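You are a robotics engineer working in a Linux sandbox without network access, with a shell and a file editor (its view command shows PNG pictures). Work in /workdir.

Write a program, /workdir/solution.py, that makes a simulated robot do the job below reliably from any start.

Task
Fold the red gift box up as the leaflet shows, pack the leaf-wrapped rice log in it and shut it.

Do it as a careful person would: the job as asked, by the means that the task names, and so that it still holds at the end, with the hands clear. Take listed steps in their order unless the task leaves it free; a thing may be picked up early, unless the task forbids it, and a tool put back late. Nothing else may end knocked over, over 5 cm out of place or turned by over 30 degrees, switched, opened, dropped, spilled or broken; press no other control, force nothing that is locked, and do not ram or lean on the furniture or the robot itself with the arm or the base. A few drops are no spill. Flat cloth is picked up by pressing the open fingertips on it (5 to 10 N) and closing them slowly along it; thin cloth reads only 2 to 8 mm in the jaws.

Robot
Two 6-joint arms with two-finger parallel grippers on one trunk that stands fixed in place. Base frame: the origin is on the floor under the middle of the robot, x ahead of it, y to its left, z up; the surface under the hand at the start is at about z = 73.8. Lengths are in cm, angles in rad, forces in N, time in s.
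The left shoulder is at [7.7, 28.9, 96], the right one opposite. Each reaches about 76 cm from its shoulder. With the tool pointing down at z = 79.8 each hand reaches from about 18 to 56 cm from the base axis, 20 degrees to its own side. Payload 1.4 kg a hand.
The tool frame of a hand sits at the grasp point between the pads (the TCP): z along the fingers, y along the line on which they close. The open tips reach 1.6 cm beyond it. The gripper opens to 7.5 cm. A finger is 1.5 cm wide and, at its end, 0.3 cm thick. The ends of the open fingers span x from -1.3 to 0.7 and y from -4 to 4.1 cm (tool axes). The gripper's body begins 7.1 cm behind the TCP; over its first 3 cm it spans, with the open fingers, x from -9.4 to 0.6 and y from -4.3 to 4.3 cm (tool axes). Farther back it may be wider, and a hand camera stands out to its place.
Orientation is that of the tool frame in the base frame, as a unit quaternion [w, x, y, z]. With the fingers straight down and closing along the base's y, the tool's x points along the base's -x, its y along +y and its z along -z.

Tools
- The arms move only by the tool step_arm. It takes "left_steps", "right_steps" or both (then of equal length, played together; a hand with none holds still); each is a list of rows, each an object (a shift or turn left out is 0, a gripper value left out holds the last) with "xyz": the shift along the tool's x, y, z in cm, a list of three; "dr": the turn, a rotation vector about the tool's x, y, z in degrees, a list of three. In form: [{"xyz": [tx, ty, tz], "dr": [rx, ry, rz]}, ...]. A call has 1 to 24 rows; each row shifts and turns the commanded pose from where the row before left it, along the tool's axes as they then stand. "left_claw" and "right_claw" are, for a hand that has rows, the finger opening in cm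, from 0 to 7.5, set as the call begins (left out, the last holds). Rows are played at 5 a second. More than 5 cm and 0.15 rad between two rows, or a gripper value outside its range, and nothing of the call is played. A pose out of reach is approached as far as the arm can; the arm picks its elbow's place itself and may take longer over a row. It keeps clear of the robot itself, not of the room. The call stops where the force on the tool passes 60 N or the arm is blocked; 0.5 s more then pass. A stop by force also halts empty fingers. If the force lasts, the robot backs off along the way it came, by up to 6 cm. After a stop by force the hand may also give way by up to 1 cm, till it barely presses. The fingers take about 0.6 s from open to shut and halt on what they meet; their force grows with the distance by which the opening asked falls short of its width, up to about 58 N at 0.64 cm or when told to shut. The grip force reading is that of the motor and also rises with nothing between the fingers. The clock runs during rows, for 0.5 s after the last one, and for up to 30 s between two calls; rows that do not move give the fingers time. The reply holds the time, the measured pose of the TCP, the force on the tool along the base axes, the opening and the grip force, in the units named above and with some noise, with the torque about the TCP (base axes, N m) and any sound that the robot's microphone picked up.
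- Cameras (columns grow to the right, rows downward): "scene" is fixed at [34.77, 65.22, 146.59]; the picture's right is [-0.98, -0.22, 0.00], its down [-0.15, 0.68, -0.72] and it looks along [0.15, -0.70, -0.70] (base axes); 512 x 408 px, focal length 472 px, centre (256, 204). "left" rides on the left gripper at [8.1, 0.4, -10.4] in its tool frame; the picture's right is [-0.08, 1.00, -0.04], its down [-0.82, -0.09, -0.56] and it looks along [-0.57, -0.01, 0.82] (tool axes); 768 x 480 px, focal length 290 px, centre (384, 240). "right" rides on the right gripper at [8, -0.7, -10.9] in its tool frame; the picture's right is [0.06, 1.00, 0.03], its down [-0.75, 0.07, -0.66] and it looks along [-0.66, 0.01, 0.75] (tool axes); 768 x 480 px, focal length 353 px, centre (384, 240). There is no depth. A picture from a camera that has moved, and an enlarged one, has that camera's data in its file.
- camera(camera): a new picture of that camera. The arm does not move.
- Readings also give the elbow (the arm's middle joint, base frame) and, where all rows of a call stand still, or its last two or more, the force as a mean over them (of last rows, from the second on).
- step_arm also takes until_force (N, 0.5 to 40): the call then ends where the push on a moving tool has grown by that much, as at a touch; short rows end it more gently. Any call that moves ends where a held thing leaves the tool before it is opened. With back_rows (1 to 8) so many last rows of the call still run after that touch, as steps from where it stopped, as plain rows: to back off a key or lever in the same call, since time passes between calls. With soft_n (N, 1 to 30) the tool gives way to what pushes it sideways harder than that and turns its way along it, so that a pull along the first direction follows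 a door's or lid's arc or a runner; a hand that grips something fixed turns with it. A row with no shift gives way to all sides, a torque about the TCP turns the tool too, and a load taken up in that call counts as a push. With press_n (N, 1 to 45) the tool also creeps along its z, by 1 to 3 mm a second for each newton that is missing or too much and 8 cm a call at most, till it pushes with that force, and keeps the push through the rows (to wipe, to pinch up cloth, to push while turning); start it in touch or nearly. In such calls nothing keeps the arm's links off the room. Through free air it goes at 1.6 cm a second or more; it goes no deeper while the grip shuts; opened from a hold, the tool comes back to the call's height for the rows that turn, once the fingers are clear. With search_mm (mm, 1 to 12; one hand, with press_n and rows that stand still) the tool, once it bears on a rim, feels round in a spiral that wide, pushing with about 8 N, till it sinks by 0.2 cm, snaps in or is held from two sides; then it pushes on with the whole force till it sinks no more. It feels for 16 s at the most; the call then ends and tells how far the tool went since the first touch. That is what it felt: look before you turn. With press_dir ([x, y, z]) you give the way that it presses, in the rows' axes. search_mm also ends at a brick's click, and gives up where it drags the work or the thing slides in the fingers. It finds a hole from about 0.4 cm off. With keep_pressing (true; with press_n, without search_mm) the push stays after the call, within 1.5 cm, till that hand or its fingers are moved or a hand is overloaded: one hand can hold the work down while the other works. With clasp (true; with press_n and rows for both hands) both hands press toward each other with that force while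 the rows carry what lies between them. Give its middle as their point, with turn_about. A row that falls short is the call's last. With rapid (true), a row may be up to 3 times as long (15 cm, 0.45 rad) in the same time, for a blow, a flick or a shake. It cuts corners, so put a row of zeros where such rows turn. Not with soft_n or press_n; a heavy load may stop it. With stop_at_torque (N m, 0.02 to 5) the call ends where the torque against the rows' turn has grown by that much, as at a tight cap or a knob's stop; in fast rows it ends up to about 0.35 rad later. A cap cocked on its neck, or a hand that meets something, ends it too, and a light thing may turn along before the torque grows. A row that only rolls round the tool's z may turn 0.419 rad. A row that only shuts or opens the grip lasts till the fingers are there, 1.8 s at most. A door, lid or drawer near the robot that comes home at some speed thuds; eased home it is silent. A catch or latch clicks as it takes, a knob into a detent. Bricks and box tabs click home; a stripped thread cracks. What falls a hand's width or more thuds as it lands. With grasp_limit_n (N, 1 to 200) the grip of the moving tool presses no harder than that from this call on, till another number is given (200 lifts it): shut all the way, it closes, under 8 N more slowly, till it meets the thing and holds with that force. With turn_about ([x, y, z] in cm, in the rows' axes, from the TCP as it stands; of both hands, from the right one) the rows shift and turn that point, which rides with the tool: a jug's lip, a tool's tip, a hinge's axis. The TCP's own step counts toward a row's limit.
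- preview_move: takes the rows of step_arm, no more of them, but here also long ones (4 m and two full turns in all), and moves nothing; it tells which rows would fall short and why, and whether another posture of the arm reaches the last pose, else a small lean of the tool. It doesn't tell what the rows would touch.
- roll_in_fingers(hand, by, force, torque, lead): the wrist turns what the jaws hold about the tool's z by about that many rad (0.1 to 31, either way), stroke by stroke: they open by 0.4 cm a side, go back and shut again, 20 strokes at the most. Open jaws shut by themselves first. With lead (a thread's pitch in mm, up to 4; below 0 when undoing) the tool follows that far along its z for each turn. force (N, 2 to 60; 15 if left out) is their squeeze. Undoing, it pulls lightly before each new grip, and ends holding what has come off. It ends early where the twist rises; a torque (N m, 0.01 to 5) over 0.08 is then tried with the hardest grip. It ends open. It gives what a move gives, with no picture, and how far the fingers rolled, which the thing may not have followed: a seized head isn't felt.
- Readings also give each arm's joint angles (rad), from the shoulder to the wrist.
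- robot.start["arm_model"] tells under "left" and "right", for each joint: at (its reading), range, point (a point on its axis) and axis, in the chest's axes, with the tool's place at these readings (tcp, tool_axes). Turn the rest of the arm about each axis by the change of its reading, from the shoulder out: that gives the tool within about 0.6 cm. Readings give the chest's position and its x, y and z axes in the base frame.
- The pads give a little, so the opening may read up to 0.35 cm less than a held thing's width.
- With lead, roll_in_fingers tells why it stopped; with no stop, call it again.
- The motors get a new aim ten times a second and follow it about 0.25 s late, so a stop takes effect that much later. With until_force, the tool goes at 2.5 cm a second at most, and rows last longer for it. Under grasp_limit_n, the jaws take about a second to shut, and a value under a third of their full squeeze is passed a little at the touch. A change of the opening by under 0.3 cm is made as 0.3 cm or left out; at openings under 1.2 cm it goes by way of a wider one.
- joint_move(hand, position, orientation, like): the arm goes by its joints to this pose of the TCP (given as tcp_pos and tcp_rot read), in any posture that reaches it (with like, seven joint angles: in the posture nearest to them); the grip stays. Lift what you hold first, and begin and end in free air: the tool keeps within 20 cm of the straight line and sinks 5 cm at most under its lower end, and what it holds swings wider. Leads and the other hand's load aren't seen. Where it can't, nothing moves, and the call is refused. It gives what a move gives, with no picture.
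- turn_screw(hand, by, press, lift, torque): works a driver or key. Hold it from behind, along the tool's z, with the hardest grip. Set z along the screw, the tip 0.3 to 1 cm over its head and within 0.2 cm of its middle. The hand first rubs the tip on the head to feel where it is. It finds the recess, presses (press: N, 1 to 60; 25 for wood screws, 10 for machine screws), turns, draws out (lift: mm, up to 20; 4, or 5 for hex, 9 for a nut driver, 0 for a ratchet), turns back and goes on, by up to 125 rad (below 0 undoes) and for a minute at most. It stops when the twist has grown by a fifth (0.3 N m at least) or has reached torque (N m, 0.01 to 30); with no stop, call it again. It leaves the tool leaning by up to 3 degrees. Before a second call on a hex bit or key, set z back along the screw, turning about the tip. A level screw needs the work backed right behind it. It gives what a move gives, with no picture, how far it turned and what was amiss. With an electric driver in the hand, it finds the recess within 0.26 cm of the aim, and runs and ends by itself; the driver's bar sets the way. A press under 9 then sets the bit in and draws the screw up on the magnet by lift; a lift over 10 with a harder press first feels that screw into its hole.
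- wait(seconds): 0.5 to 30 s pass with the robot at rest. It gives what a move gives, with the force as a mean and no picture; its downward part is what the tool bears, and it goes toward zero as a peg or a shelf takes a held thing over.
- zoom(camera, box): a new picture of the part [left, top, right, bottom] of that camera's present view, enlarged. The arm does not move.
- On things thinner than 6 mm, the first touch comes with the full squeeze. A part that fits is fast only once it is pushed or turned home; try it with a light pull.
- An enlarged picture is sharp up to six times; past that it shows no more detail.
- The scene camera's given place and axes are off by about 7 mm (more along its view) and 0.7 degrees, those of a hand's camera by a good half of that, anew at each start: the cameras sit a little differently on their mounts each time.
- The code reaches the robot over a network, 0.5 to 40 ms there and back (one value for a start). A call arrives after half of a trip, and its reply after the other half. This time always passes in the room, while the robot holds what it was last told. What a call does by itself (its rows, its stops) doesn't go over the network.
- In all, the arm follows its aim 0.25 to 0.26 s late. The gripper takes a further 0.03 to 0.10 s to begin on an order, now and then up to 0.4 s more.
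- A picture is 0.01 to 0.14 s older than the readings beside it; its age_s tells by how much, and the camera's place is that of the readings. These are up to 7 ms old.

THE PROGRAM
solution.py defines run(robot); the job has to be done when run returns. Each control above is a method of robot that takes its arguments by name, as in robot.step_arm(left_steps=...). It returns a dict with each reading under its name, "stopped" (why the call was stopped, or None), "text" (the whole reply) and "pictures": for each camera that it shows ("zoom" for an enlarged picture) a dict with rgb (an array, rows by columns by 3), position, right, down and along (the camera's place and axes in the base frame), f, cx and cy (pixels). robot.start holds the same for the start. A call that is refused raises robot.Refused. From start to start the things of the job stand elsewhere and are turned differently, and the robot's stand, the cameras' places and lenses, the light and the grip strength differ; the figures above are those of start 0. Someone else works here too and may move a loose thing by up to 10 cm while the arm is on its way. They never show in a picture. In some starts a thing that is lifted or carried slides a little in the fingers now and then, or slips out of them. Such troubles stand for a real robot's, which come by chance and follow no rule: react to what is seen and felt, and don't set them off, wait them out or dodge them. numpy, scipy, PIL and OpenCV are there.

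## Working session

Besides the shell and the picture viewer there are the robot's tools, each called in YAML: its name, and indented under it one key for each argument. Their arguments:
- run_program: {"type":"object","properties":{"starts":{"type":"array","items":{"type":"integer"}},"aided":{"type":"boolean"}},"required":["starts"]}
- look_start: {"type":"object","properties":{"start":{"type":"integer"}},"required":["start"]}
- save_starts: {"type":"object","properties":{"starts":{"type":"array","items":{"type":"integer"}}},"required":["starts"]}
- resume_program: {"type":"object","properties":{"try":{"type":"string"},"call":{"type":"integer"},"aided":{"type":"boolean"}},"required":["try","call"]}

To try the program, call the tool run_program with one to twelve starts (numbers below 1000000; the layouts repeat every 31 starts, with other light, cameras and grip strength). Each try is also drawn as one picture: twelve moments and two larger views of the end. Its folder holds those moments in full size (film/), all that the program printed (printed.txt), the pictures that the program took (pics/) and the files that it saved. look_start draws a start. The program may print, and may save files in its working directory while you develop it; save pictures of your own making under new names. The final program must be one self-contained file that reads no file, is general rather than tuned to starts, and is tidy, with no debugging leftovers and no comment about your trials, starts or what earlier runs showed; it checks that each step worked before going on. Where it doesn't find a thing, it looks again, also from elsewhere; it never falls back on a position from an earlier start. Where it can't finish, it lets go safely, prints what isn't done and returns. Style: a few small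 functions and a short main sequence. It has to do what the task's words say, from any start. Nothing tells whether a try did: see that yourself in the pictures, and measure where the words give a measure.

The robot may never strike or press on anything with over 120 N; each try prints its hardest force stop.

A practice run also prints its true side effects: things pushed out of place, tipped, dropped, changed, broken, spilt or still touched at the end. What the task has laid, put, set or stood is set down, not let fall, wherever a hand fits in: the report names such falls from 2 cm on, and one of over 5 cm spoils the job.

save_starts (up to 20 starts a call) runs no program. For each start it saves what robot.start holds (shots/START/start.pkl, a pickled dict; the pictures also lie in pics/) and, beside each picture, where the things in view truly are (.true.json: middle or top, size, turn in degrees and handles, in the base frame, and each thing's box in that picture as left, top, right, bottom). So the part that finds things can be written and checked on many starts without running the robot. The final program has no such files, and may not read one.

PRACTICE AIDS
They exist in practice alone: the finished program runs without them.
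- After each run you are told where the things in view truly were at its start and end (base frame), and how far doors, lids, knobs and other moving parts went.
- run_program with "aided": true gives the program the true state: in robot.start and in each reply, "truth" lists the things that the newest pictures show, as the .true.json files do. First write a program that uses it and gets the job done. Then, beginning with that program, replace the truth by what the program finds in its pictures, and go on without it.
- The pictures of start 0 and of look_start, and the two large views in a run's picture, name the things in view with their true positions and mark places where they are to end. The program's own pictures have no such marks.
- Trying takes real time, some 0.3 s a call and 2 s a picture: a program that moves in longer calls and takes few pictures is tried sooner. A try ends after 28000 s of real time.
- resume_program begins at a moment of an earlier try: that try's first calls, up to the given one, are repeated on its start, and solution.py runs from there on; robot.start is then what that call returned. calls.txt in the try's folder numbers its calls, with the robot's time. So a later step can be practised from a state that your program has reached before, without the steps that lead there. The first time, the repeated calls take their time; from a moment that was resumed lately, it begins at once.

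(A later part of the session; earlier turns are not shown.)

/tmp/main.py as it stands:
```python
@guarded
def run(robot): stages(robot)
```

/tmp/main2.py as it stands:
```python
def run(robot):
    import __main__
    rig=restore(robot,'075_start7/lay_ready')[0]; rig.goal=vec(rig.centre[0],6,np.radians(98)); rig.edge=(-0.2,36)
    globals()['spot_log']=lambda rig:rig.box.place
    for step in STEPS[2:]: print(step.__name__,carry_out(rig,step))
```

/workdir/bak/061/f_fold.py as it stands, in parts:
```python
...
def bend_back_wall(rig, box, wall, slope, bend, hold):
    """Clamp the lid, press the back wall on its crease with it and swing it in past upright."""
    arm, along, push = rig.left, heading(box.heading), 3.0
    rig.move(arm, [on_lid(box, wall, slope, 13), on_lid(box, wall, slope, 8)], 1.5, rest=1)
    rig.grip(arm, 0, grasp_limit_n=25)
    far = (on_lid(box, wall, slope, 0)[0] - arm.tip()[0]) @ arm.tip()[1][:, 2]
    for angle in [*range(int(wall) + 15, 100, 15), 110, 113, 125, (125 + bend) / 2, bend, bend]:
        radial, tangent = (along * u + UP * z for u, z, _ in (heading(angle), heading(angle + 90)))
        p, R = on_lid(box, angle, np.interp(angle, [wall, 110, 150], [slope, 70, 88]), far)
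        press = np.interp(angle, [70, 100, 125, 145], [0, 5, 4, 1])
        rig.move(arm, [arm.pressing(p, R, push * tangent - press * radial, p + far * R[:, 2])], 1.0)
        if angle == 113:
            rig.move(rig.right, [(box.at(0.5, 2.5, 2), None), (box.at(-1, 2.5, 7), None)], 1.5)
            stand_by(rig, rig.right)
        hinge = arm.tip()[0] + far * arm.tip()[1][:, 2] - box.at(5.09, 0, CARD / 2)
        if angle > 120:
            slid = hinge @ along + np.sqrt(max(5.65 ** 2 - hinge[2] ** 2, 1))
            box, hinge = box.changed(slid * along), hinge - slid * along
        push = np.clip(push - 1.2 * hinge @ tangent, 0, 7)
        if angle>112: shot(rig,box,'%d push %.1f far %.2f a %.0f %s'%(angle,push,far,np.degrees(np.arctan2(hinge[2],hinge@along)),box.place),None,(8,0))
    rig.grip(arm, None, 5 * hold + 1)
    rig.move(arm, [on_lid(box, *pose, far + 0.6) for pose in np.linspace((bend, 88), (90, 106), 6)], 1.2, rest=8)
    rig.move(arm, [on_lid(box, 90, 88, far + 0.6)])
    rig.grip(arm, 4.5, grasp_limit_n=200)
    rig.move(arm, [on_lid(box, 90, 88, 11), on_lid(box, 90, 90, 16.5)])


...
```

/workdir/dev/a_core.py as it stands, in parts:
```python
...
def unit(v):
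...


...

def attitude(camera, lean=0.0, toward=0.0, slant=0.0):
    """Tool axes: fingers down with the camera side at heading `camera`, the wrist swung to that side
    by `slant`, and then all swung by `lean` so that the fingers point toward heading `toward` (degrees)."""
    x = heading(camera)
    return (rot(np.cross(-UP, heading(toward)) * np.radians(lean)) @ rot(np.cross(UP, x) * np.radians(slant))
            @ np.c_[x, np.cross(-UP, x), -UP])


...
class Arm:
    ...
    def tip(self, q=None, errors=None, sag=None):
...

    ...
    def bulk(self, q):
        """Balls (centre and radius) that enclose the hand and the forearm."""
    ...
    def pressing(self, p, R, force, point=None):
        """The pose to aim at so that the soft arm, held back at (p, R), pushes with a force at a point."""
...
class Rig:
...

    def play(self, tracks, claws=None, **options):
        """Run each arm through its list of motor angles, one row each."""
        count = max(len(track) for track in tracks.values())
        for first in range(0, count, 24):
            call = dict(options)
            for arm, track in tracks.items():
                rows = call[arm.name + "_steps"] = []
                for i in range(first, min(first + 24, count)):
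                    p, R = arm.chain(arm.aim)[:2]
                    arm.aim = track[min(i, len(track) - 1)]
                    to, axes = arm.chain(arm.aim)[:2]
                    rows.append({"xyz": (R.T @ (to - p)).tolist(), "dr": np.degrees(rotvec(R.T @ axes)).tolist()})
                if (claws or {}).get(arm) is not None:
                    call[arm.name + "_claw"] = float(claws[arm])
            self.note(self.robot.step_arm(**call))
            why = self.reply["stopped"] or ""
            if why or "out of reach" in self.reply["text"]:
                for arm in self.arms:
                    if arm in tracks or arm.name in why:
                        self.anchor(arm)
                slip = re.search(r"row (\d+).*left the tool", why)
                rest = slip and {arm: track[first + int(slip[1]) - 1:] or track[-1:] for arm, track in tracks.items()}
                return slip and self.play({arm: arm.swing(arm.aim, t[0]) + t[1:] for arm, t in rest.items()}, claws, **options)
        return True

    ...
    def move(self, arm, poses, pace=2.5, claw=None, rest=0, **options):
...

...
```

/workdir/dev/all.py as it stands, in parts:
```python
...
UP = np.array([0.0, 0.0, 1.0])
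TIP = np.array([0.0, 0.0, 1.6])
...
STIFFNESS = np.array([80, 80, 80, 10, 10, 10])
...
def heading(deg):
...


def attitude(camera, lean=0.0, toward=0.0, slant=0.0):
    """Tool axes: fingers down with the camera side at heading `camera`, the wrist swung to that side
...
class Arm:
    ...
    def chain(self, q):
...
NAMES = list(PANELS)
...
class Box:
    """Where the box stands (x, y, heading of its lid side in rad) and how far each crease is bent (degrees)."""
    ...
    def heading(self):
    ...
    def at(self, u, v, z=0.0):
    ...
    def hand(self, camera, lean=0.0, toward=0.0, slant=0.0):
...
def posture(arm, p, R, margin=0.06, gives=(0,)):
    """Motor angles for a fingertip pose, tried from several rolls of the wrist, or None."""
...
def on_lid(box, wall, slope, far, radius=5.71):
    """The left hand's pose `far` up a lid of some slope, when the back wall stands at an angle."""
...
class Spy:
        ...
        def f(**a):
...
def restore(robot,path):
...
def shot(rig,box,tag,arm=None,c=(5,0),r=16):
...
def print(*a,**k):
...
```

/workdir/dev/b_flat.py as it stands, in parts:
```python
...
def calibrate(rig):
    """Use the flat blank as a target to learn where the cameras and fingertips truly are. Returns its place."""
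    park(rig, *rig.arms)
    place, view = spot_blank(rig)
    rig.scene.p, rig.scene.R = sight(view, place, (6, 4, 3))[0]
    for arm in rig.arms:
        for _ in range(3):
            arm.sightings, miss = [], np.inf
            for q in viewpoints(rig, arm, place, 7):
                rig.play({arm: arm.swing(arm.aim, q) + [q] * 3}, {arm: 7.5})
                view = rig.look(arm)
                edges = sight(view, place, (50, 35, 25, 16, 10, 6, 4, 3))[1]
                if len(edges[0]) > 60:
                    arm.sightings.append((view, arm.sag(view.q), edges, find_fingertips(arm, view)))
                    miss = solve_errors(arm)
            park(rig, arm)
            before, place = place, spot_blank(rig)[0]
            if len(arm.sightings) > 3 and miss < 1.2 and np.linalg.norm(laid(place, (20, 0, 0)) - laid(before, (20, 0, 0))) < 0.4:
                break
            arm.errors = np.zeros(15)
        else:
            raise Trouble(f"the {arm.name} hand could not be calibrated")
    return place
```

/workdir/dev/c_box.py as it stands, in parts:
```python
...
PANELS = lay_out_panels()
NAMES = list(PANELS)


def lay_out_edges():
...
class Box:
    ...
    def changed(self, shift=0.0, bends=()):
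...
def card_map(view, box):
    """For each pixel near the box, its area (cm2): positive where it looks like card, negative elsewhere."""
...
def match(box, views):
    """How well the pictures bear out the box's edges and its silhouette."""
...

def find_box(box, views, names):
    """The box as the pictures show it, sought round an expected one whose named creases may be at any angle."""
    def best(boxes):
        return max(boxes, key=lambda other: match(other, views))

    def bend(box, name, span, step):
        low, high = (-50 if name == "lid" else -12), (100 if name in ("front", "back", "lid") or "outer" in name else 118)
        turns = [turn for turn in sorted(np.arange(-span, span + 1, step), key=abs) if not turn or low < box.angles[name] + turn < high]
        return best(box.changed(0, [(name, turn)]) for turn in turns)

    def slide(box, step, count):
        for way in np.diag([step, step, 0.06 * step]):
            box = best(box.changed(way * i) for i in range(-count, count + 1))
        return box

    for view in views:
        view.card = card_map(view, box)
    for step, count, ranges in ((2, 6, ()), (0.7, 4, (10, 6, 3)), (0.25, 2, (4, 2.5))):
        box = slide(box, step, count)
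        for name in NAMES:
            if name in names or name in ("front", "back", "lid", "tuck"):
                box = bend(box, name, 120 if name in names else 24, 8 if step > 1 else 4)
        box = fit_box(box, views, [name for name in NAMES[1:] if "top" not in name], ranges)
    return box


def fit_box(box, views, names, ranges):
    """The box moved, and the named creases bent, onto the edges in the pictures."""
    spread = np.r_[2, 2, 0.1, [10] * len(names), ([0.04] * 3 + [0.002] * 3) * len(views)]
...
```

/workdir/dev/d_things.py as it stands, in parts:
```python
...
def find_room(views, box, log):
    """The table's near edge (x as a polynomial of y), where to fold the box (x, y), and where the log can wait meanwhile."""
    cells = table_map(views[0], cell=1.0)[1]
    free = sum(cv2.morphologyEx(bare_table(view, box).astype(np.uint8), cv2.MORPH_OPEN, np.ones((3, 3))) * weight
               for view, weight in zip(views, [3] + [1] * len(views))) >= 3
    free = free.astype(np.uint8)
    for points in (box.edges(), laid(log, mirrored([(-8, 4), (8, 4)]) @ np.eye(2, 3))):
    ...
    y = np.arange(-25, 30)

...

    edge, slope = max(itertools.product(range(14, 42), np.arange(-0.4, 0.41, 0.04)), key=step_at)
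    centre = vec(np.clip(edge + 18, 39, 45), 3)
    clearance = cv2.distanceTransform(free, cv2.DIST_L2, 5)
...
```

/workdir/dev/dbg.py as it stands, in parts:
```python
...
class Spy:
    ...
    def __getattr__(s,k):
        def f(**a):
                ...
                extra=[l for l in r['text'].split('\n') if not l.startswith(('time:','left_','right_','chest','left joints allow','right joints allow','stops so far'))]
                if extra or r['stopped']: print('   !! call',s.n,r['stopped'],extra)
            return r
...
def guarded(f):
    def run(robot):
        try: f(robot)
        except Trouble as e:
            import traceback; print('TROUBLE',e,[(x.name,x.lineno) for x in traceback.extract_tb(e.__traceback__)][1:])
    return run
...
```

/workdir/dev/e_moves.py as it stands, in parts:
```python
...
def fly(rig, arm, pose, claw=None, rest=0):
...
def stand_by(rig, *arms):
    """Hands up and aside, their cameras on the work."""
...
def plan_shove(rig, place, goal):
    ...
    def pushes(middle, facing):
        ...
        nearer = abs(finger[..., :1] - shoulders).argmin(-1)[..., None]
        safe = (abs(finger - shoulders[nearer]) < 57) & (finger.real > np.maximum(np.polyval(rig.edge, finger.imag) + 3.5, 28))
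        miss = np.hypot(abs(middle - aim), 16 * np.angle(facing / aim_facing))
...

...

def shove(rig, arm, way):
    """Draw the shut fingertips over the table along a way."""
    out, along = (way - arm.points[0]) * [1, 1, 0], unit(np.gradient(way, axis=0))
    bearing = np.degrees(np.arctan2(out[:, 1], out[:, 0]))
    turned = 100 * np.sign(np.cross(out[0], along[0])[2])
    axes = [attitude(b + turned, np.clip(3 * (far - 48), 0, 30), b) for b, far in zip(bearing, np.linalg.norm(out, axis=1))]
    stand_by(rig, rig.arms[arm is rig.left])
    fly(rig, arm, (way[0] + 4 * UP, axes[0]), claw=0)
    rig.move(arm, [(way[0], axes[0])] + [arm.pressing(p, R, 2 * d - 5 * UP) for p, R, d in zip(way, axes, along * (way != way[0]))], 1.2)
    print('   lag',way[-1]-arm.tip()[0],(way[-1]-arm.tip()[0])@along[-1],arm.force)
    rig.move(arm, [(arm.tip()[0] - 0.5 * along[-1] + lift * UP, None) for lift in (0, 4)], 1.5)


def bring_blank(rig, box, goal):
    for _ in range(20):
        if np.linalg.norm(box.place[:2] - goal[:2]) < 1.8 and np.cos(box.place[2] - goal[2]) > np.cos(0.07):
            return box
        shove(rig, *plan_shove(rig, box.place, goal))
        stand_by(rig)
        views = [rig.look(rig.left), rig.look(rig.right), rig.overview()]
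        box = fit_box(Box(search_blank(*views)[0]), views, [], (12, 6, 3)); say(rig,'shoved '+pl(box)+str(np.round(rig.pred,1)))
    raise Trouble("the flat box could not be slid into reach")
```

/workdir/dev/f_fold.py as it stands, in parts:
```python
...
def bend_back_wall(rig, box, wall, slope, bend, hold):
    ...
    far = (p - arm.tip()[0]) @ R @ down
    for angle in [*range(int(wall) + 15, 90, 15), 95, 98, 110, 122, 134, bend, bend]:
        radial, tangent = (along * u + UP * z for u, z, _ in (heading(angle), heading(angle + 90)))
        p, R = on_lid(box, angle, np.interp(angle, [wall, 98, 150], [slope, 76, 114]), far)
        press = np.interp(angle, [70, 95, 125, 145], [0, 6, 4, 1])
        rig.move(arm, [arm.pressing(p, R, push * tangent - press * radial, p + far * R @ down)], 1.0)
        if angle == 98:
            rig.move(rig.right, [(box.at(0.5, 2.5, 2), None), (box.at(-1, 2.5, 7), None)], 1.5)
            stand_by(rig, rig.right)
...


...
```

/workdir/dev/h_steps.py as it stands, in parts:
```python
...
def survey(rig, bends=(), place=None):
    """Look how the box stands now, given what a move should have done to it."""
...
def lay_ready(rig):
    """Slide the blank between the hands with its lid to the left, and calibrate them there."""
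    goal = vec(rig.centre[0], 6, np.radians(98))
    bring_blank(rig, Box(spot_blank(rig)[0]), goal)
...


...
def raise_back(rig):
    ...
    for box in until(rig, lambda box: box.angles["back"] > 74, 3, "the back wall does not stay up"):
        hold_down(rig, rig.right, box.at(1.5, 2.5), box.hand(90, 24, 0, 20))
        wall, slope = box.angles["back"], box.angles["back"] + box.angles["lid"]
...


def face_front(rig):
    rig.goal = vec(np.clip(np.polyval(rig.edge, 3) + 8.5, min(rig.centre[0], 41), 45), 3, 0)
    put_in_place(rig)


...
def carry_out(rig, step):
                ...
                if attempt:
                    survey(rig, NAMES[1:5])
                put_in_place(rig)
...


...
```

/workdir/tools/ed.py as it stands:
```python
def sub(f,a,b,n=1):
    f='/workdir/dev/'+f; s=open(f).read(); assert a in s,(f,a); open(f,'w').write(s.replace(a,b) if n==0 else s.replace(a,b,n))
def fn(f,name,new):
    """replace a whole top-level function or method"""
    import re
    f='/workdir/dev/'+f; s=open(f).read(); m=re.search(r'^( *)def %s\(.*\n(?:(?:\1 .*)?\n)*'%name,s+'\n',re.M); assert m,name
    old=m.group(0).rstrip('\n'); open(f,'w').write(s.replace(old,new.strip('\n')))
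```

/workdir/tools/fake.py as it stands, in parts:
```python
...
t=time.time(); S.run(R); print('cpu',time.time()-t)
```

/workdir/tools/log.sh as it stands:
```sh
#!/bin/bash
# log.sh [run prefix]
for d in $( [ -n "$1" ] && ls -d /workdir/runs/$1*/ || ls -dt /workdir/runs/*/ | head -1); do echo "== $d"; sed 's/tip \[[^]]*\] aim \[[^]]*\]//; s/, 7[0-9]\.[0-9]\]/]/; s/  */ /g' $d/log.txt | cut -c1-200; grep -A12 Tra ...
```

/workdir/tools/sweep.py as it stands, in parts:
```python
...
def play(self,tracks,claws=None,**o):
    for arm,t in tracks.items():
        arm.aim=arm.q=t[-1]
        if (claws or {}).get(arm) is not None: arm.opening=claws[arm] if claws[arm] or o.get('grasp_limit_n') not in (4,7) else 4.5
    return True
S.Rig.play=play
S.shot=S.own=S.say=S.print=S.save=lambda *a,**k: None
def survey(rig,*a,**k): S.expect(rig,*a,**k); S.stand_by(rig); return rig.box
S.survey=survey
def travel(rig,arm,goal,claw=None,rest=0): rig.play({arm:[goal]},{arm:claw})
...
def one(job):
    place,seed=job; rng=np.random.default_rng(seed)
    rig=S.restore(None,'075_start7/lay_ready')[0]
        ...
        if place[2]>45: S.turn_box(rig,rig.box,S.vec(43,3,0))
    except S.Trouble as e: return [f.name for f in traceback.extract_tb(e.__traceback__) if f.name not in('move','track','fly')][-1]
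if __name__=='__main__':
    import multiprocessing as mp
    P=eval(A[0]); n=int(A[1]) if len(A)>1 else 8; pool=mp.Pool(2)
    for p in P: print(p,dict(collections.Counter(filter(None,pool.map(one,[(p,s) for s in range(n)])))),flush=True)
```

```bash
cd /workdir && tools/log.sh 081_start21 | grep -v "array" | cut -c1-130 | head -36;  tools/log.sh 081_start2/ >/dev/null 2>&1; sed 's/, 7[0-9]\.[0-9]\]/]/; s/  */ /g' runs/081_start2/log.txt | grep -v array | cut -c1-130 | head -30
```

```text
== /workdir/runs/081_start21/
#39 cal [49.1 6.29] 0.6 [45. 3.] [ 63.64 -19.22 0.7 ] box [48.1, 6.6] 1 t0 
SAVED set_up call 51
 lag [-2.35 -0.56 -0.17] 2.3565614429029442 [5.8 2.9 2. ]
#61 shoved [45.41 3.6 ] 20.9 [45. +2.7j 25.6 +0.j 4.8+16.3j -1. -0.j ] box [44.5, 3.9] 21 t0 
 lag [-1.47 -0.25 -0.24] 1.0965485937016317 [2.3 3.2 5.3]
#68 shoved [43.56 -5. ] 40.1 [42.5 -5.2j 41.4 +0.j 10. +12.j -0.9 -0.5j] box [42.5, -4.7] 40 t0 
 lag [ 7.18 12.99 -0.14] 14.660561323117921 [ -8.4 -19.7 21.1]
#76 shoved [44.87 -1.07] 43.2 [48.1+11.5j 58.5 +0.j -9.6-12.6j 0.9 +0.5j] box [43.8, -0.8] 43 t0 
 lag [ 7.18 14.42 -0.1 ] 15.965900112748308 [ -3.9 -20.9 28. ]
#84 shoved [45.21 0.01] 44.0 [48.4+13.8j 59.7 +0.j -9.6-12.6j 0.9 +0.5j] box [44.2, 0.3] 44 t0 
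 !! call 87 stopped in row 5 (right hand): the arm was blocked (hand on something outside); the commanded pose is now the measured
 lag [ 8.78 16.11 -0.67] 18.08869101751895 [ 6.4 2.3 -2.8]
#93 shoved [45.21 0.03] 44.0 [48.4+14.j 59.5 +0.j -9.6-12.6j 0.9 +0.5j] box [44.2, 0.3] 44 t0 
 !! call 96 stopped in row 5 (right hand): the arm was blocked (hand on something outside); the commanded pose is now the measured
 lag [ 8.91 16.26 -0.73] 18.271299960196604 [ 5.5 2.7 -2.2]
#102 shoved [45.18 0.03] 44.0 [48.4+14.1j 59.6 +0.j -9.6-12.6j 0.9 +0.5j] box [44.2, 0.3] 44 t0 
 !! call 105 stopped in row 5 (right hand): the arm was blocked (hand on something outside); the commanded pose is now the measure
 lag [ 8.91 16.4 -0.72] 18.40628987541546 [-2.2 -1. -0.9]
#111 shoved [45.2 0.02] 44.0 [48.4+14.1j 59.6 +0.j -9.6-12.6j 0.9 +0.5j] box [44.2, 0.3] 44 t0 
 !! call 114 stopped in row 5 (right hand): the arm was blocked (hand on something outside); the commanded pose is now the measure
 lag [ 8.78 16.06 -0.63] 18.04290483219433 [ 2.7 1. -0.3]
#120 shoved [45.19 0.17] 44.0 [48.4+14.j 59.5 +0.j -9.6-12.6j 0.9 +0.5j] box [44.2, 0.4] 44 t0 
 !! call 123 stopped in row 5 (right hand): the arm was blocked (hand on something outside); the commanded pose is now the measure
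 lag [ 8.58 16.29 -0.67] 18.196956341648587 [ 6.4 2.4 -1.2]
#129 shoved [45.23 0.12] 44.0 [48.4+14.2j 59.6 +0.j -9.6-12.6j 0.9 +0.5j] box [44.2, 0.4] 44 t0 
 !! call 132 stopped in row 5 (right hand): the arm was blocked (hand on something outside); the commanded pose is now the measure
 lag [ 8.67 15.97 -0.64] 17.91569254009275 [ 2. 1.1 -0.7]
#138 shoved [45.25 0.2 ] 44.1 [48.4+14.1j 59.6 +0.j -9.6-12.6j 0.9 +0.5j] box [44.2, 0.5] 44 t0 
 !! call 141 stopped in row 5 (right hand): the arm was blocked (hand on something outside); the commanded pose is now the measure
 lag [ 8.53 16. -0.69] 17.899531961593176 [ 6. 3.1 -2.5]
#147 shoved [45.26 0.26] 44.2 [48.4+14.2j 59.6 +0.j -9.6-12.6j 0.9 +0.5j] box [44.2, 0.6] 44 t0 
 !! call 150 stopped in row 5 (right hand): the arm was blocked (hand on something outside); the commanded pose is now the measure
 lag [ 8.92 16.51 -0.65] 18.504298486441915 [-5. -1.8 0.2]
#156 shoved [45.26 0.27] 44.2 [48.4+14.3j 59.7 +0.j -9.6-12.6j 0.9 +0.5j] box [44.2, 0.6] 44 t0 
 !! call 159 stopped in row 5 (right hand): the arm was blocked (hand on something outside); the commanded pose is now the measure
#39 cal [46.7 15.02] 7.6 [45. 3.] [ 65.51 -17.51 0.79] box [48.2, 11.6] 7 t0 
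SAVED set_up call 53
 lag [-2.17 -0.71 -0.3 ] 1.8923951514542146 [8. 4.7 4.3]
#63 shoved [41.38 2.37] 40.8 [40.4 +1.5j 41.1 +0.j 10. +12.j -0.9 -0.5j] box [42.6, -0.7] 40 t0 
 lag [ 6.37 11.59 0.29] 13.044236757648559 [ -2.5 -19.1 28.5]
#71 shoved [43.13 7.6 ] 44.7 [45.7+18.9j 59.2 +0.j -9.6-12.6j 0.9 +0.5j] box [44.4, 4.5] 44 t0 
 lag [-2.08 -1.07 -0.34] 1.8885366790765774 [8.8 3. 5.2]
#79 shoved [40.8 -6.52] 64.8 [41.3 -7.1j 66.8 +0.j 19.6+10.4j -0.9 -0.3j] box [42.0, -9.6] 64 t0 
 lag [5.38 7.54 0.21] 9.054918566781378 [ -2.4 -13.7 15.2]
#87 shoved [43.97 -0.2 ] 77.6 [ 46. +6.3j 93.2+0.j -10.8-6.6j 1. -0.j ] box [45.2, -3.3] 77 t0 
 lag [4.05 6.69 0.16] 7.785013335983436 [ 5.3 -10.4 12.7]
#94 shoved [44.17 0.33] 78.9 [ 45.9+6.1j 91. +0.j -10.8-6.6j 1. -0.j ] box [45.4, -2.8] 78 t0 
 lag [3.44 5.65 0.23] 6.59866037093063 [ -3.7 -11. 12.6]
#101 shoved [44.16 0.32] 78.8 [ 45.6+5.j 88.9+0.j -10.8-6.6j 1. -0.j ] box [45.4, -2.8] 78 t0 
 lag [3.48 5.82 0.18] 6.7733094351384855 [ 2.9 -9.2 11. ]
#108 shoved [44.18 0.31] 78.9 [ 45.6+5.j 88.9+0.j -10.8-6.6j 1. -0.j ] box [45.4, -2.8] 78 t0 
 lag [3.49 5.72 0.25] 6.684871606561834 [ -2.7 -11. 11.7]
#115 shoved [44.16 0.31] 78.9 [ 45.6+5.j 88.9+0.j -10.8-6.6j 1. -0.j ] box [45.4, -2.8] 78 t0 
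 lag [3.44 5.79 0.22] 6.726721405836729 [ -3.6 -12.6 11.5]
#122 shoved [44.18 0.32] 78.9 [ 45.6+5.j 88.9+0.j -10.8-6.6j 1. -0.j ] box [45.4, -2.8] 78 t0 
 lag [3.53 5.73 0.24] 6.7125444898190505 [ -4.2 -13.8 12. ]
#129 shoved [44.18 0.32] 78.9 [ 45.6+5.j 88.9+0.j -10.8-6.6j 1. -0.j ] box [45.4, -2.8] 78 t0 
 lag [3.59 5.96 0.21] 6.947965171483494 [ 0. -11.2 11.1]
#136 shoved [44.18 0.33] 78.9 [ 45.6+5.j 88.9+0.j -10.8-6.6j 1. -0.j ] box [45.4, -2.8] 78 t0 
 lag [3.58 6.08 0.17] 7.0492541234910995 [ 6.1 -7.3 9.6]
#143 shoved [44.18 0.31] 78.9 [ 45.6+5.j 88.9+0.j -10.8-6.6j 1. -0.j ] box [45.4, -2.8] 78 t0 
 lag [3.48 5.88 0.23] 6.82567471300367 [ -5.8 -12. 10.9]
#150 shoved [44.17 0.33] 78.9 [ 45.6+5.j 88.9+0.j -10.8-6.6j 1. -0.j ] box [45.4, -2.8] 78 t0 
 lag [3.46 5.89 0.15] 6.821008385653401 [ -1.6 -12. 8.4]
#157 shoved [44.17 0.31] 78.9 [ 45.6+5.j 88.9+0.j -10.8-6.6j 1. -0.j ] box [45.4, -2.8] 78 t0 
```

```bash
cd /workdir
cat > /tmp/t4.py <<'E'
import sys; sys.path.insert(0,'/workdir/tools')
from data import *
rig,_=restore(None,'081_start2/set_up'); arm=rig.right
def ratio(p,R,d):
    q=posture(arm,p,R,0.0)
    if q is None: return np.nan
    tcp,ax,pts,axes=arm.chain(q); J=np.cross(axes,tcp+ax@TIP-pts); C=J.T@(J/STIFFNESS[:,None])
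    return -(UP@C@d)/C[2,2]*-1
b=20
for far in (30,38,44,50,55):
  p=arm.points[0]*[1,1,0]+far*heading(b)
  for way in (0,30,55,90,-30,-55,-90,130,-130,180):
    d=heading(b+way); s=''
    for trail in (0,10,20,30):
        v=np.clip(3*(far-48),0,30)*heading(b)-trail*d
        R=attitude(b+100*(1 if way>=0 else -1),np.linalg.norm(v),np.degrees(np.arctan2(v[1],v[0])))
        s+=' %5.2f'%ratio(p,R,d)
    print(far,way,s,end=' |' if way not in(90,-90,180) else '\n')
E
python3 /tmp/t4.py
```

```text
30 0   0.91  0.08 -0.44 -0.59 |30 30   0.97  0.36 -0.25 -0.55 |30 55   0.82  0.48 -0.05 -0.44 |30 90   0.37  0.08 -0.25 -0.53
30 -30   1.09  0.23 -0.42 -0.65 |30 -55   0.94  0.37 -0.24 -0.57 |30 -90   0.45  0.13 -0.23 -0.50
30 130  -0.30 -0.99 -1.34 -1.34 |30 -130  -0.29 -0.89 -1.13 -1.09 |30 180  -0.91 -1.49 -1.58 -1.40
38 0   0.76  0.21 -0.21   nan |38 30   0.78  0.37 -0.07 -0.34 |38 55   0.63  0.39  0.05 -0.24 |38 90   0.24  0.05 -0.16 -0.34
38 -30   0.84  0.30 -0.18 -0.42 |38 -55   0.70  0.34 -0.06 -0.33 |38 -90   0.29  0.08 -0.14 -0.32
38 130  -0.31 -0.74 -1.00 -1.05 |38 -130  -0.30 -0.67 -0.86 -0.88 |38 180  -0.76 -1.17 -1.29 -1.21
44 0   0.66  0.22   nan   nan |44 30   0.66  0.34 -0.02   nan |44 55   0.53  0.34  0.07 -0.17 |44 90   0.18  0.04 -0.12 -0.26
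44 -30   0.70  0.29 -0.10   nan |44 -55   0.57  0.30 -0.01   nan |44 -90   0.22  0.06 -0.10 -0.24
44 130  -0.29 -0.60 -0.82 -0.88 |44 -130  -0.27 -0.56 -0.72 -0.75 |44 180  -0.66 -0.98 -1.10 -1.07
50 0   0.73  0.40   nan   nan |50 30   0.69  0.47   nan   nan |50 55   0.51  0.40  0.19   nan |50 90   0.11  0.01 -0.10 -0.20
50 -30   0.76  0.46   nan   nan |50 -55   0.58  0.40   nan   nan |50 -90   0.17  0.06 -0.06 -0.16
50 130  -0.39 -0.60 -0.72 -0.74 |50 -130  -0.37 -0.55 -0.64 -0.64 |50 180  -0.73 -0.92 -0.96 -0.90
55 0   0.84  0.72   nan   nan |55 30   0.74  0.70   nan   nan |55 55   0.51  0.49  0.41   nan |55 90   0.03 -0.02 -0.07 -0.12
55 -30   0.83  0.76   nan   nan |55 -55   0.61  0.56  0.42   nan |55 -90   0.11  0.06  0.01 -0.05
55 130  -0.51 -0.60 -0.61 -0.57 |55 -130  -0.49 -0.54 -0.54 -0.50 |55 180  -0.84 -0.84 -0.78 -0.68
```

```bash
cd /workdir && python3 - <<'E'
import sys; sys.path.insert(0,'/workdir/tools')
from ed import *
fn('e_moves.py','shove','''
def shove(rig, arm, way):
    """Draw the shut fingertips over the table along a way, trailing so that they don't dig in."""
    def axes(out, along):
        lean = np.clip(3 * (np.linalg.norm(out) - 48), 0, 30) * unit(out) - np.clip(10 + 15 * unit(out) @ along, 0, 22) * along
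        return attitude(bearing(out) + turned, np.linalg.norm(lean), bearing(lean))

    out, along = (way - arm.points[0]) * [1, 1, 0], unit(np.gradient(way, axis=0))
    turned = 100 * np.sign(np.cross(out[0], along[0])[2])
    turns = list(map(axes, out, along))
    stand_by(rig, rig.arms[arm is rig.left])
    fly(rig, arm, (way[0] + 4 * UP, turns[0]), claw=0)
    rig.move(arm, [(way[0], turns[0])] + [arm.pressing(p, R, 2 * d - 5 * UP) for p, R, d in zip(way, turns, along * (way != way[0]))], 1.2)
    lag = np.clip((way[-1] - arm.tip()[0]) @ along[-1], 0, 3)
    rig.move(arm, [arm.pressing(way[-1], turns[-1], (2 + 1.5 * lag) * along[-1] - 5 * UP)], 1.0)
    print('   lag %.1f %.1f'%(lag,(way[-1]-arm.tip()[0])@along[-1]),arm.force.round(),end=' ')
    rig.move(arm, [(arm.tip()[0] - 0.5 * along[-1] + lift * UP, None) for lift in (0, 4)], 1.5)
''')
sub('a_core.py','''def attitude(''','''def bearing(v):
    return np.degrees(np.arctan2(v[1], v[0]))


def attitude(''')
sub('e_moves.py','''        safe = (abs(finger - shoulders[nearer]) < 57) & (finger.real''','''        out = finger - shoulders[nearer]
        away = np.maximum((facing * inward / out * abs(out)).real, 0)
        safe = (abs(out) + 14 * away ** 2 < 57) & (finger.real''')
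sub('e_moves.py',"str(np.round(rig.pred,1))","' pred %.0f,%.0f %.0f'%(rig.pred[0].real,rig.pred[0].imag,rig.pred[1])")
sub('b_flat.py','''hand could not be calibrated")
    return place
''','''hand could not be calibrated")
    shift = (rig.left.errors[6:9] + rig.right.errors[6:9]) * [0.5, 0.5, 0]
    for arm in rig.arms:
        arm.errors[6:9] -= shift
    for view in [rig.scene] + [sighting[0] for arm in rig.arms for sighting in arm.sightings]:
        view.p = view.p - shift
    return place - shift
''')
sub('h_steps.py','survey(rig, NAMES[1:5])','survey(rig, rig.box.angles)')
sub('h_steps.py','np.radians(98))','np.radians(94))')
sub('d_things.py','np.clip(edge + 18, 39, 45)','np.clip(edge + 18, 42, 45)')
sub('h_steps.py','min(rig.centre[0], 41), 45)','42, 45)')
sub('f_fold.py','[*range(int(wall) + 15, 90, 15), 95, 98, 110, 122, 134, bend, bend]','[*range(int(wall) + 15, 90, 15), 96, 106, 112, 113, 124, 136, bend, bend]')
sub('f_fold.py','[wall, 98, 150], [slope, 76, 114]','[wall, 96, 113, 150], [slope, 72, 78, 114]')
sub('f_fold.py','[70, 95, 125, 145], [0, 6, 4, 1]','[80, 100, 113, 130, 148], [0, 5, 10, 7, 3]')
sub('f_fold.py','''        if angle == 98:
''','''        if angle == 113:
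            shot(rig,box,'leaving',rig.right,(8,0))
''')
s=open('tools/sweep.py').read()
s=s.replace('''        arm.aim=arm.q=t[-1]
''','''        arm.aim=arm.q=t[-1]
        e=arm.errors; arm.errors=0*e
        b=np.concatenate([arm.bulk(q) for q in t[::2]+t[-1:]]); arm.errors=e
        g=(np.hypot(np.maximum(b[:,0]-17,0),np.maximum(b[:,2]-12,0))+np.minimum(0,np.maximum(b[:,0]-17,b[:,2]-12))-b[:,3]).min()
        n=[f.name for f in traceback.extract_stack() if f.name not in('move','track','fly','play','travel','grip')][-1]
        if g<2: G[n]=min(G.get(n,9),round(g,1))
''').replace('def play','G={}\ndef play').replace("place,seed=job;","G.clear(); place,seed=job;")
s=s.replace("'fly')][-1]\nif","'fly')][-1]\n    return tuple(G.items())\nif")
s=s.replace("    for p in P: print(p,dict(collections.Counter(filter(None,pool.map(one,[(p,s) for s in range(n)])))),flush=True)","""    for p in P:
        R=pool.map(one,[(p,s) for s in range(n)]); g=collections.defaultdict(list)
        for r in R:
            if isinstance(r,tuple): [g[k].append(float(v)) for k,v in r]
        print(p,dict(collections.Counter(r for r in R if isinstance(r,str))),{k:(min(v),max(v)) for k,v in g.items()},flush=True)""")
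open('tools/sweep.py','w').write(s)
E
./mk.sh < /tmp/main2.py; python3 tools/fake.py | grep -v pry.*F1 | uniq -c | cut -c1-200 | grep -v True; python3 tools/sweep.py "[(37.6,4.7,103),(40,6,94),(40,6,100),(42,6,94),(42,6,100),(42,6,88),(45,6,88),(45,6,102),(38,3,0),(40,3,4),(42,3,0),(42,3,8),(42,3,-8)]" 6
```

```text
      1    gap 3.5 ['raise_back', 'bend_back_wall', 'move']
      1    gap 1.2 ['raise_back', 'bend_back_wall', 'move']
      1 cpu 2.1708590984344482
(37.6, 4.7, 103) {} {'pry': (-3.8, -1.3), 'hold_down': (-0.2, 0.6), 'lift_off': (-0.2, 1.0), 'lift_lid': (-4.8, -2.9), 'bend_back_wall': (-2.5, 0.2)}
(40, 6, 94) {} {'pry': (0.2, 2.0), 'hold_down': (1.4, 1.7), 'bend_back_wall': (1.5, 1.5)}
(40, 6, 100) {} {'pry': (-2.0, 1.7), 'lift_lid': (-0.9, 1.3), 'bend_back_wall': (-0.6, 0.8), 'hold_down': (1.8, 1.8)}
(42, 6, 94) {} {'pry': (1.9, 1.9)}
(42, 6, 100) {} {'pry': (-0.3, 1.4), 'lift_lid': (1.1, 1.4), 'bend_back_wall': (1.2, 1.2)}
(42, 6, 88) {} {}
(45, 6, 88) {} {}
(45, 6, 102) {} {'pry': (1.5, 1.5)}
(38, 3, 0) {} {'pry': (-1.1, 1.8), 'hold_down': (-0.5, 0.2), 'fold_ear': (-2.8, -0.5), 'lift_off': (-0.6, 0.2), 'hold_side': (-0.4, 1.0), 'release': (-0.4, 1.9), 'hold_ear': (1.9, 1.9)}
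(40, 3, 4) {} {'pry': (0.5, 1.4), 'hold_down': (0.9, 1.9), 'fold_ear': (-2.2, 0.9), 'lift_off': (0.9, 1.9), 'hold_side': (1.0, 1.8), 'release': (1.0, 1.8)}
(42, 3, 0) {} {'fold_ear': (1.3, 1.9)}
(42, 3, 8) {} {'pry': (1.0, 1.8), 'fold_ear': (-1.6, 1.6)}
(42, 3, -8) {} {'fold_ear': (-0.8, 1.1), 'pry': (-0.2, 1.8)}
```

```bash
cd /workdir && cat > /tmp/t5.py <<'E'
import sys; sys.path.insert(0,'/workdir/tools')
from data import *
rig,_=restore(None,'081_start13/raise_front'); L,R=rig.arms; L.opening=R.opening=0
box=Box((43,6,np.radians(94)))
for u,v,lean,slant in ((1.5,2.5,24,20),(1.5,2.5,30,20),(2.5,2.5,34,20),(2.5,2.5,40,20),(2,-4,30,0),(2,-5,30,-15),(2,6,30,30)):
    qr=posture(R,box.at(u,v),box.hand(90,lean,0,slant),0,(0,.2)); s=''
    if qr is None: print('none'); continue
    for wall,slope in ((98,76),(106,72),(113,72),(113,78)):
        ql=posture(L,*on_lid(box,wall,slope,8),0,(0,.2)); a,b=L.bulk(ql),R.bulk(qr)
        D=cdist(a[:,:3],b[:,:3])-a[:,3:]-b[:,3]; s+=' %.1f%s'%(D.min(),tuple(map(int,np.unravel_index(D.argmin(),D.shape))))
    print(u,v,lean,slant,s)
E
python3 /tmp/t5.py; ls runs/081_start13/pics | sed -n '58,75p' | tr '\n' ' '; cat tools/show.sh
```

```text
1.5 2.5 24 20  3.2(0, 6) 3.0(0, 6) 2.3(0, 6) 1.4(6, 15)
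1.5 2.5 30 20  4.4(0, 6) 4.2(0, 6) 3.5(0, 6) 2.7(0, 6)
2.5 2.5 34 20  4.3(0, 6) 4.0(0, 6) 3.3(0, 6) 2.6(0, 6)
2.5 2.5 40 20  5.5(0, 6) 5.2(0, 6) 4.5(0, 6) 3.8(0, 6)
2 -4 30 0  6.7(0, 8) 6.4(0, 8) 5.7(0, 8) 4.9(0, 8)
none
2 6 30 30  5.0(0, 6) 4.7(0, 6) 4.1(0, 6) 3.4(0, 6)
062_scene.png 063_scene.json 063_scene.png 064_zoom.json 064_zoom.png 071_left.json 071_left.png 072_right.json 072_right.png 073_scene.json 073_scene.png 080_left.json 080_left.png 081_right.json 081_right.png 082_scene.json 082_scene.png 089_left.json #!/bin/bash
# show.sh cols scale n1 n2 ...  (indices from the end if negative) of latest run's pics
d=${D:-$(ls -dt /workdir/runs/*/ | head -1)}
python3 - "$d" "$@" <<'P'
import sys,glob,subprocess
d,cols,scale,*idx=sys.argv[1:]
f=sorted(glob.glob(d+'/pics/*.png')); f=[x for x in f if '/000_' not in x]
sel=[]
for i in idx:
    if ':' in i: sel+=f[slice(*[int(a) if a else None for a in i.split(':')])]
    else: sel.append(f[int(i)])
print(len(f),[s.split('/')[-1][:-4] for s in sel])
subprocess.run(['python3','/workdir/tools/mont.py','/tmp/m.png',cols,scale]+sel)
P
```

```bash
cd /workdir && sed -i 's/^for u,v,lean,slant in .*/for u,v,lean,slant in ((1.5,2.5,24,0),(1.5,1.5,24,0),(1.5,1.5,24,6),(0.5,1.5,22,4),(0,1.5,20,0),(1.5,0.5,25,0)):/' /tmp/t5.py; python3 /tmp/t5.py;  sed -i 's/(43,6,/(46,6,/' /tmp/t5.py; python3 /tmp/t5.py
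```

```text
1.5 2.5 24 0  4.3(0, 6) 4.0(0, 6) 3.4(0, 6) 2.8(0, 6)
1.5 1.5 24 0  4.7(0, 6) 4.5(0, 6) 3.9(0, 6) 3.3(0, 6)
1.5 1.5 24 6  4.2(0, 6) 3.9(0, 6) 3.3(0, 6) 2.7(0, 6)
0.5 1.5 22 4  4.9(0, 6) 4.6(0, 6) 4.0(0, 6) 3.3(0, 6)
0 1.5 20 0  5.3(0, 6) 5.0(0, 6) 4.4(0, 6) 3.8(0, 6)
1.5 0.5 25 0  5.4(0, 6) 5.1(0, 6) 4.6(0, 6) 4.1(0, 6)
1.5 2.5 24 0  4.3(0, 6) 4.0(0, 6) 3.4(0, 6) 2.8(0, 6)
1.5 1.5 24 0  4.7(0, 6) 4.5(0, 6) 3.9(0, 6) 3.3(0, 6)
1.5 1.5 24 6  4.2(0, 6) 3.9(0, 6) 3.3(0, 6) 2.7(0, 6)
0.5 1.5 22 4  4.9(0, 6) 4.6(0, 6) 4.0(0, 6) 3.3(0, 6)
0 1.5 20 0  5.3(0, 6) 5.0(0, 6) 4.4(0, 6) 3.8(0, 6)
1.5 0.5 25 0  5.4(0, 6) 5.1(0, 6) 4.6(0, 6) 4.1(0, 6)
```

```bash
cd /workdir && python3 - <<'E'
import sys; sys.path.insert(0,'/workdir/tools')
from ed import *
sub('h_steps.py','box.at(1.5, 2.5), box.hand(90, 24, 0, 20)','box.at(1.5, 1), box.hand(90, 25, 0, 3)')
sub('f_fold.py','[slope, 72, 78, 114]','[slope, 72, 77, 114]')
fn('c_box.py','find_box','''
def find_box(box, views, names):
    """The box as the pictures show it, sought round an expected one whose named creases may be at any angle."""
    def best(boxes):
        return max(boxes, key=lambda other: match(other, views))

    def bend(box, chain, span, step):
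        turns = sorted(np.arange(-span, span + 1, step), key=abs)
        boxes = (box.changed(0, zip(chain, np.diff(np.r_[0, slopes, 0]))) for slopes in itertools.product(turns, repeat=max(len(chain) - 1, 1)))
        return best([box] + [other for other in boxes if all(RANGES[name][0] < other.angles[name] < RANGES[name][1] for name in chain)])

    def slide(box, step, count):
        for way in np.diag([step, step, 0.06 * step]):
            box = best(box.changed(way * i) for i in range(-count, count + 1))
        return box

    for view in views:
        view.card = card_map(view, box)
    for step, count, ranges in ((2, 6, ()), (0.7, 4, (10, 6, 3)), (0.25, 2, (4, 2.5))):
        box = slide(box, step, count)
        if step > 0.5 and {"back", "lid"} & set(names):
            box = bend(box, ("back", "lid", "tuck"), 96 if step > 1 else 40, 12 if step > 1 else 8)
        for name in NAMES[1:]:
            if name in names or name in NAMES[:5]:
                box = bend(box, [name], 120 if name in names or name == "tuck" else 24, 8 if step > 1 else 4)
        box = fit_box(box, views, [name for name in NAMES[1:] if "top" not in name], ranges)
    return box
''')
sub('c_box.py','''NAMES = list(PANELS)
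''','''NAMES = list(PANELS)
RANGES = {name: (-50 if name == "lid" else -15, 100 if name in NAMES[:4] or "outer" in name else 118) for name in NAMES}
''')
E
./mk.sh < /tmp/main2.py; python3 tools/fake.py | grep -v pry.*F1 | uniq -c | cut -c1-200 | grep -v True;  python3 tools/ev.py 081 080 2>&1 | cut -c1-150
```

```text
      1    gap 3.0 ['raise_back', 'bend_back_wall', 'move']
      1 cpu 1.9828917980194092
080_start7/sv432 1071/1066 [0.  0.  0.1] F 88>91 eBL 90>85 eBR 88>95
080_start7/sv442 1107/1088 [ 0.1  0.1 -0.1] F 87>90 eFL 89>96 eBL 90>81 eFR 96>100
080_start7/sv483 1301/1249 [-0.  0. -0.] eFL 90>96 eFR 89>96 oR 90>95 iR 179>185
080_start7/sv489 1520/1488 [0.  0.  0.1] eFL 89>86 eFR 89>96 eBR? 89>97 oR 90>95
080_start7/sv506 1043/1016 [-0.   0.1 -0.1] eFL 89>94 eFR 89>97 eBR 89>97 oR 90>95 iR 179>172
080_start7/sv522 876/845 [-0.   0.  -0.1] eFL 89>81 eFR 89>96 eBR? 90>97 oR 90>95 iR 179>186
080_start7/sv545 776/765 [-0.  0.  0.] tuck 54>59 eFL 89>97 eFR 89>95 eBR? 90>101 oR 90>95
080_start7/sv568 827/798 [-0.1  0.1 -0.2] tuck 54>60 eFL 89>82 eFR 89>96 eBR? 90>98 oR 90>95 wR 95>99
080_start7/sv605 726/711 [0.2 0.1 0.2] eFL 89>102 eBL 90>81 iL 179>188 eFR 89>97 eBR? 90>106 oR 90>96 iR 179>175
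081_start13/sv123 2854/2862 [ 0. -0.  0.] B 0>-3 lid 0>3 eFL 0>-3 iL -0>5 wR 0>3
081_start13/sv136 2872/2874 [-0.  -0.1  0.1] lid 0>3 iL -0>4
081_start13/sv148 2746/2745 [-0.  -0.2 -0. ] eBR 0>3
081_start13/sv185 2695/2698 [ 0.  -0.1 -0. ] eBR 0>4
081_start13/sv239 2289/2278 [ 0.  -0.1 -0. ] tuck 10>14
081_start13/sv270 2290/2283 [ 0. -0. -0.] tuck 10>13
081_start13/sv280 2176/2312 [-0.1 -0.  -0. ] B 42>70 lid 40>-12 tuck 10>53 eBL 1>-5 eBR 0>-12 wR 0>-4
081_start13/sv290 2529/2555 [-0.  -0.1  0. ] lid? 41>32 tuck 10>30 wL 1>5
081_start9/sv157 2362/2367 [0.  0.1 0.1] eFL 0>-5 eBL 0>-5
081_start9/sv170 2304/2305 [0.  0.1 0.1] eBL 0>-4
081_start9/sv183 2249/2253 [ 0.   0.1 -0. ] eFL 0>-3 eBL 0>-4
081_start9/sv195 2212/2217 [ 0.1 -0.   0. ] eBR 0>4
081_start9/sv208 2173/2079 [-0.1 -0.3 -0.1] F 73>76 B 3>-4 lid 0>4 eBL 1>-2
081_start9/sv221 2181/2171 [-0.  -0.4 -0.1] B 2>-3 lid -0>4
081_start9/sv233 2190/2182 [ 0.1 -0.3  0. ] B 2>-1 lid -1>2
081_start9/sv245 2215/2205 [ 0.  -0.3  0. ] B 2>-1 lid -1>2 tuck 17>13 eBL 1>-4
081_start9/sv287 2245/2234 [ 0.  -0.3 -0. ] B 2>-2 lid -1>4
081_start9/sv329 2269/2255 [ 0.1 -0.4  0. ] B 2>-2 lid -1>2 eBL 1>-3
081_start9/sv370 2322/2306 [ 0.1 -0.4  0.1] B 2>-1 eBL 1>-4
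41 samples, cpu 2.0775909511219512 match [ 725.84 1042.87 2269.25 2872.38]
```

```bash
cd /workdir && python3 - <<'E'
import sys; sys.path.insert(0,'/workdir/tools')
from ed import *
sub('c_box.py','''if step > 0.5 and {"back", "lid"} & set(names):''','''if step > 0.5 and ("back" in names or box.angles["back"] > 20):''')
sub('dbg.py',"print('   !! call',s.n,r['stopped'],extra)","print('   !!',s.n,(r['stopped'] or '')[:90],*[e.replace('out of reach, approached as far as the arm can','oor')[:110] for e in extra])")
sub('dbg.py','''        except Trouble as e:
            import traceback; print('TROUBLE',e,''','''        except Exception as e:
            import traceback; print('CRASH',repr(e),''')
E
cat > tools/sum.sh <<'E'
#!/bin/bash
# one line per start: steps reached (call), troubles
for d in /workdir/runs/$1*/; do echo "== $(basename $d): $(grep -h SAVED $d/log.txt | awk '{printf "%s %s, ",$2,$4}')"; grep -h "Trouble\|CRASH\|GAVE\|!!" $d/log.txt | grep -v "heard" | cut -c1-150 | head -${2:-4}; done
E
cat > tools/part.sh <<'E'
#!/bin/bash
# part.sh run from_step [lines]
sed -n "/SAVED $2/,\$p" /workdir/runs/$1/log.txt | grep -v array | sed 's/tip \[[^]]*\] aim \[[^]]*\]//; s/, 7[0-9]\.[0-9]\]/]/; s/  */ /g; s/\. / /g; s/\.\]/]/g; s/\[ /[/g; s/ t0//; s/ {}//; s/ box / /' | cut -c1-${4:-170} | head -${3:-40}
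E
chmod +x tools/*.sh; ./mk.sh < /tmp/main.py
```

```text
(no output)
```

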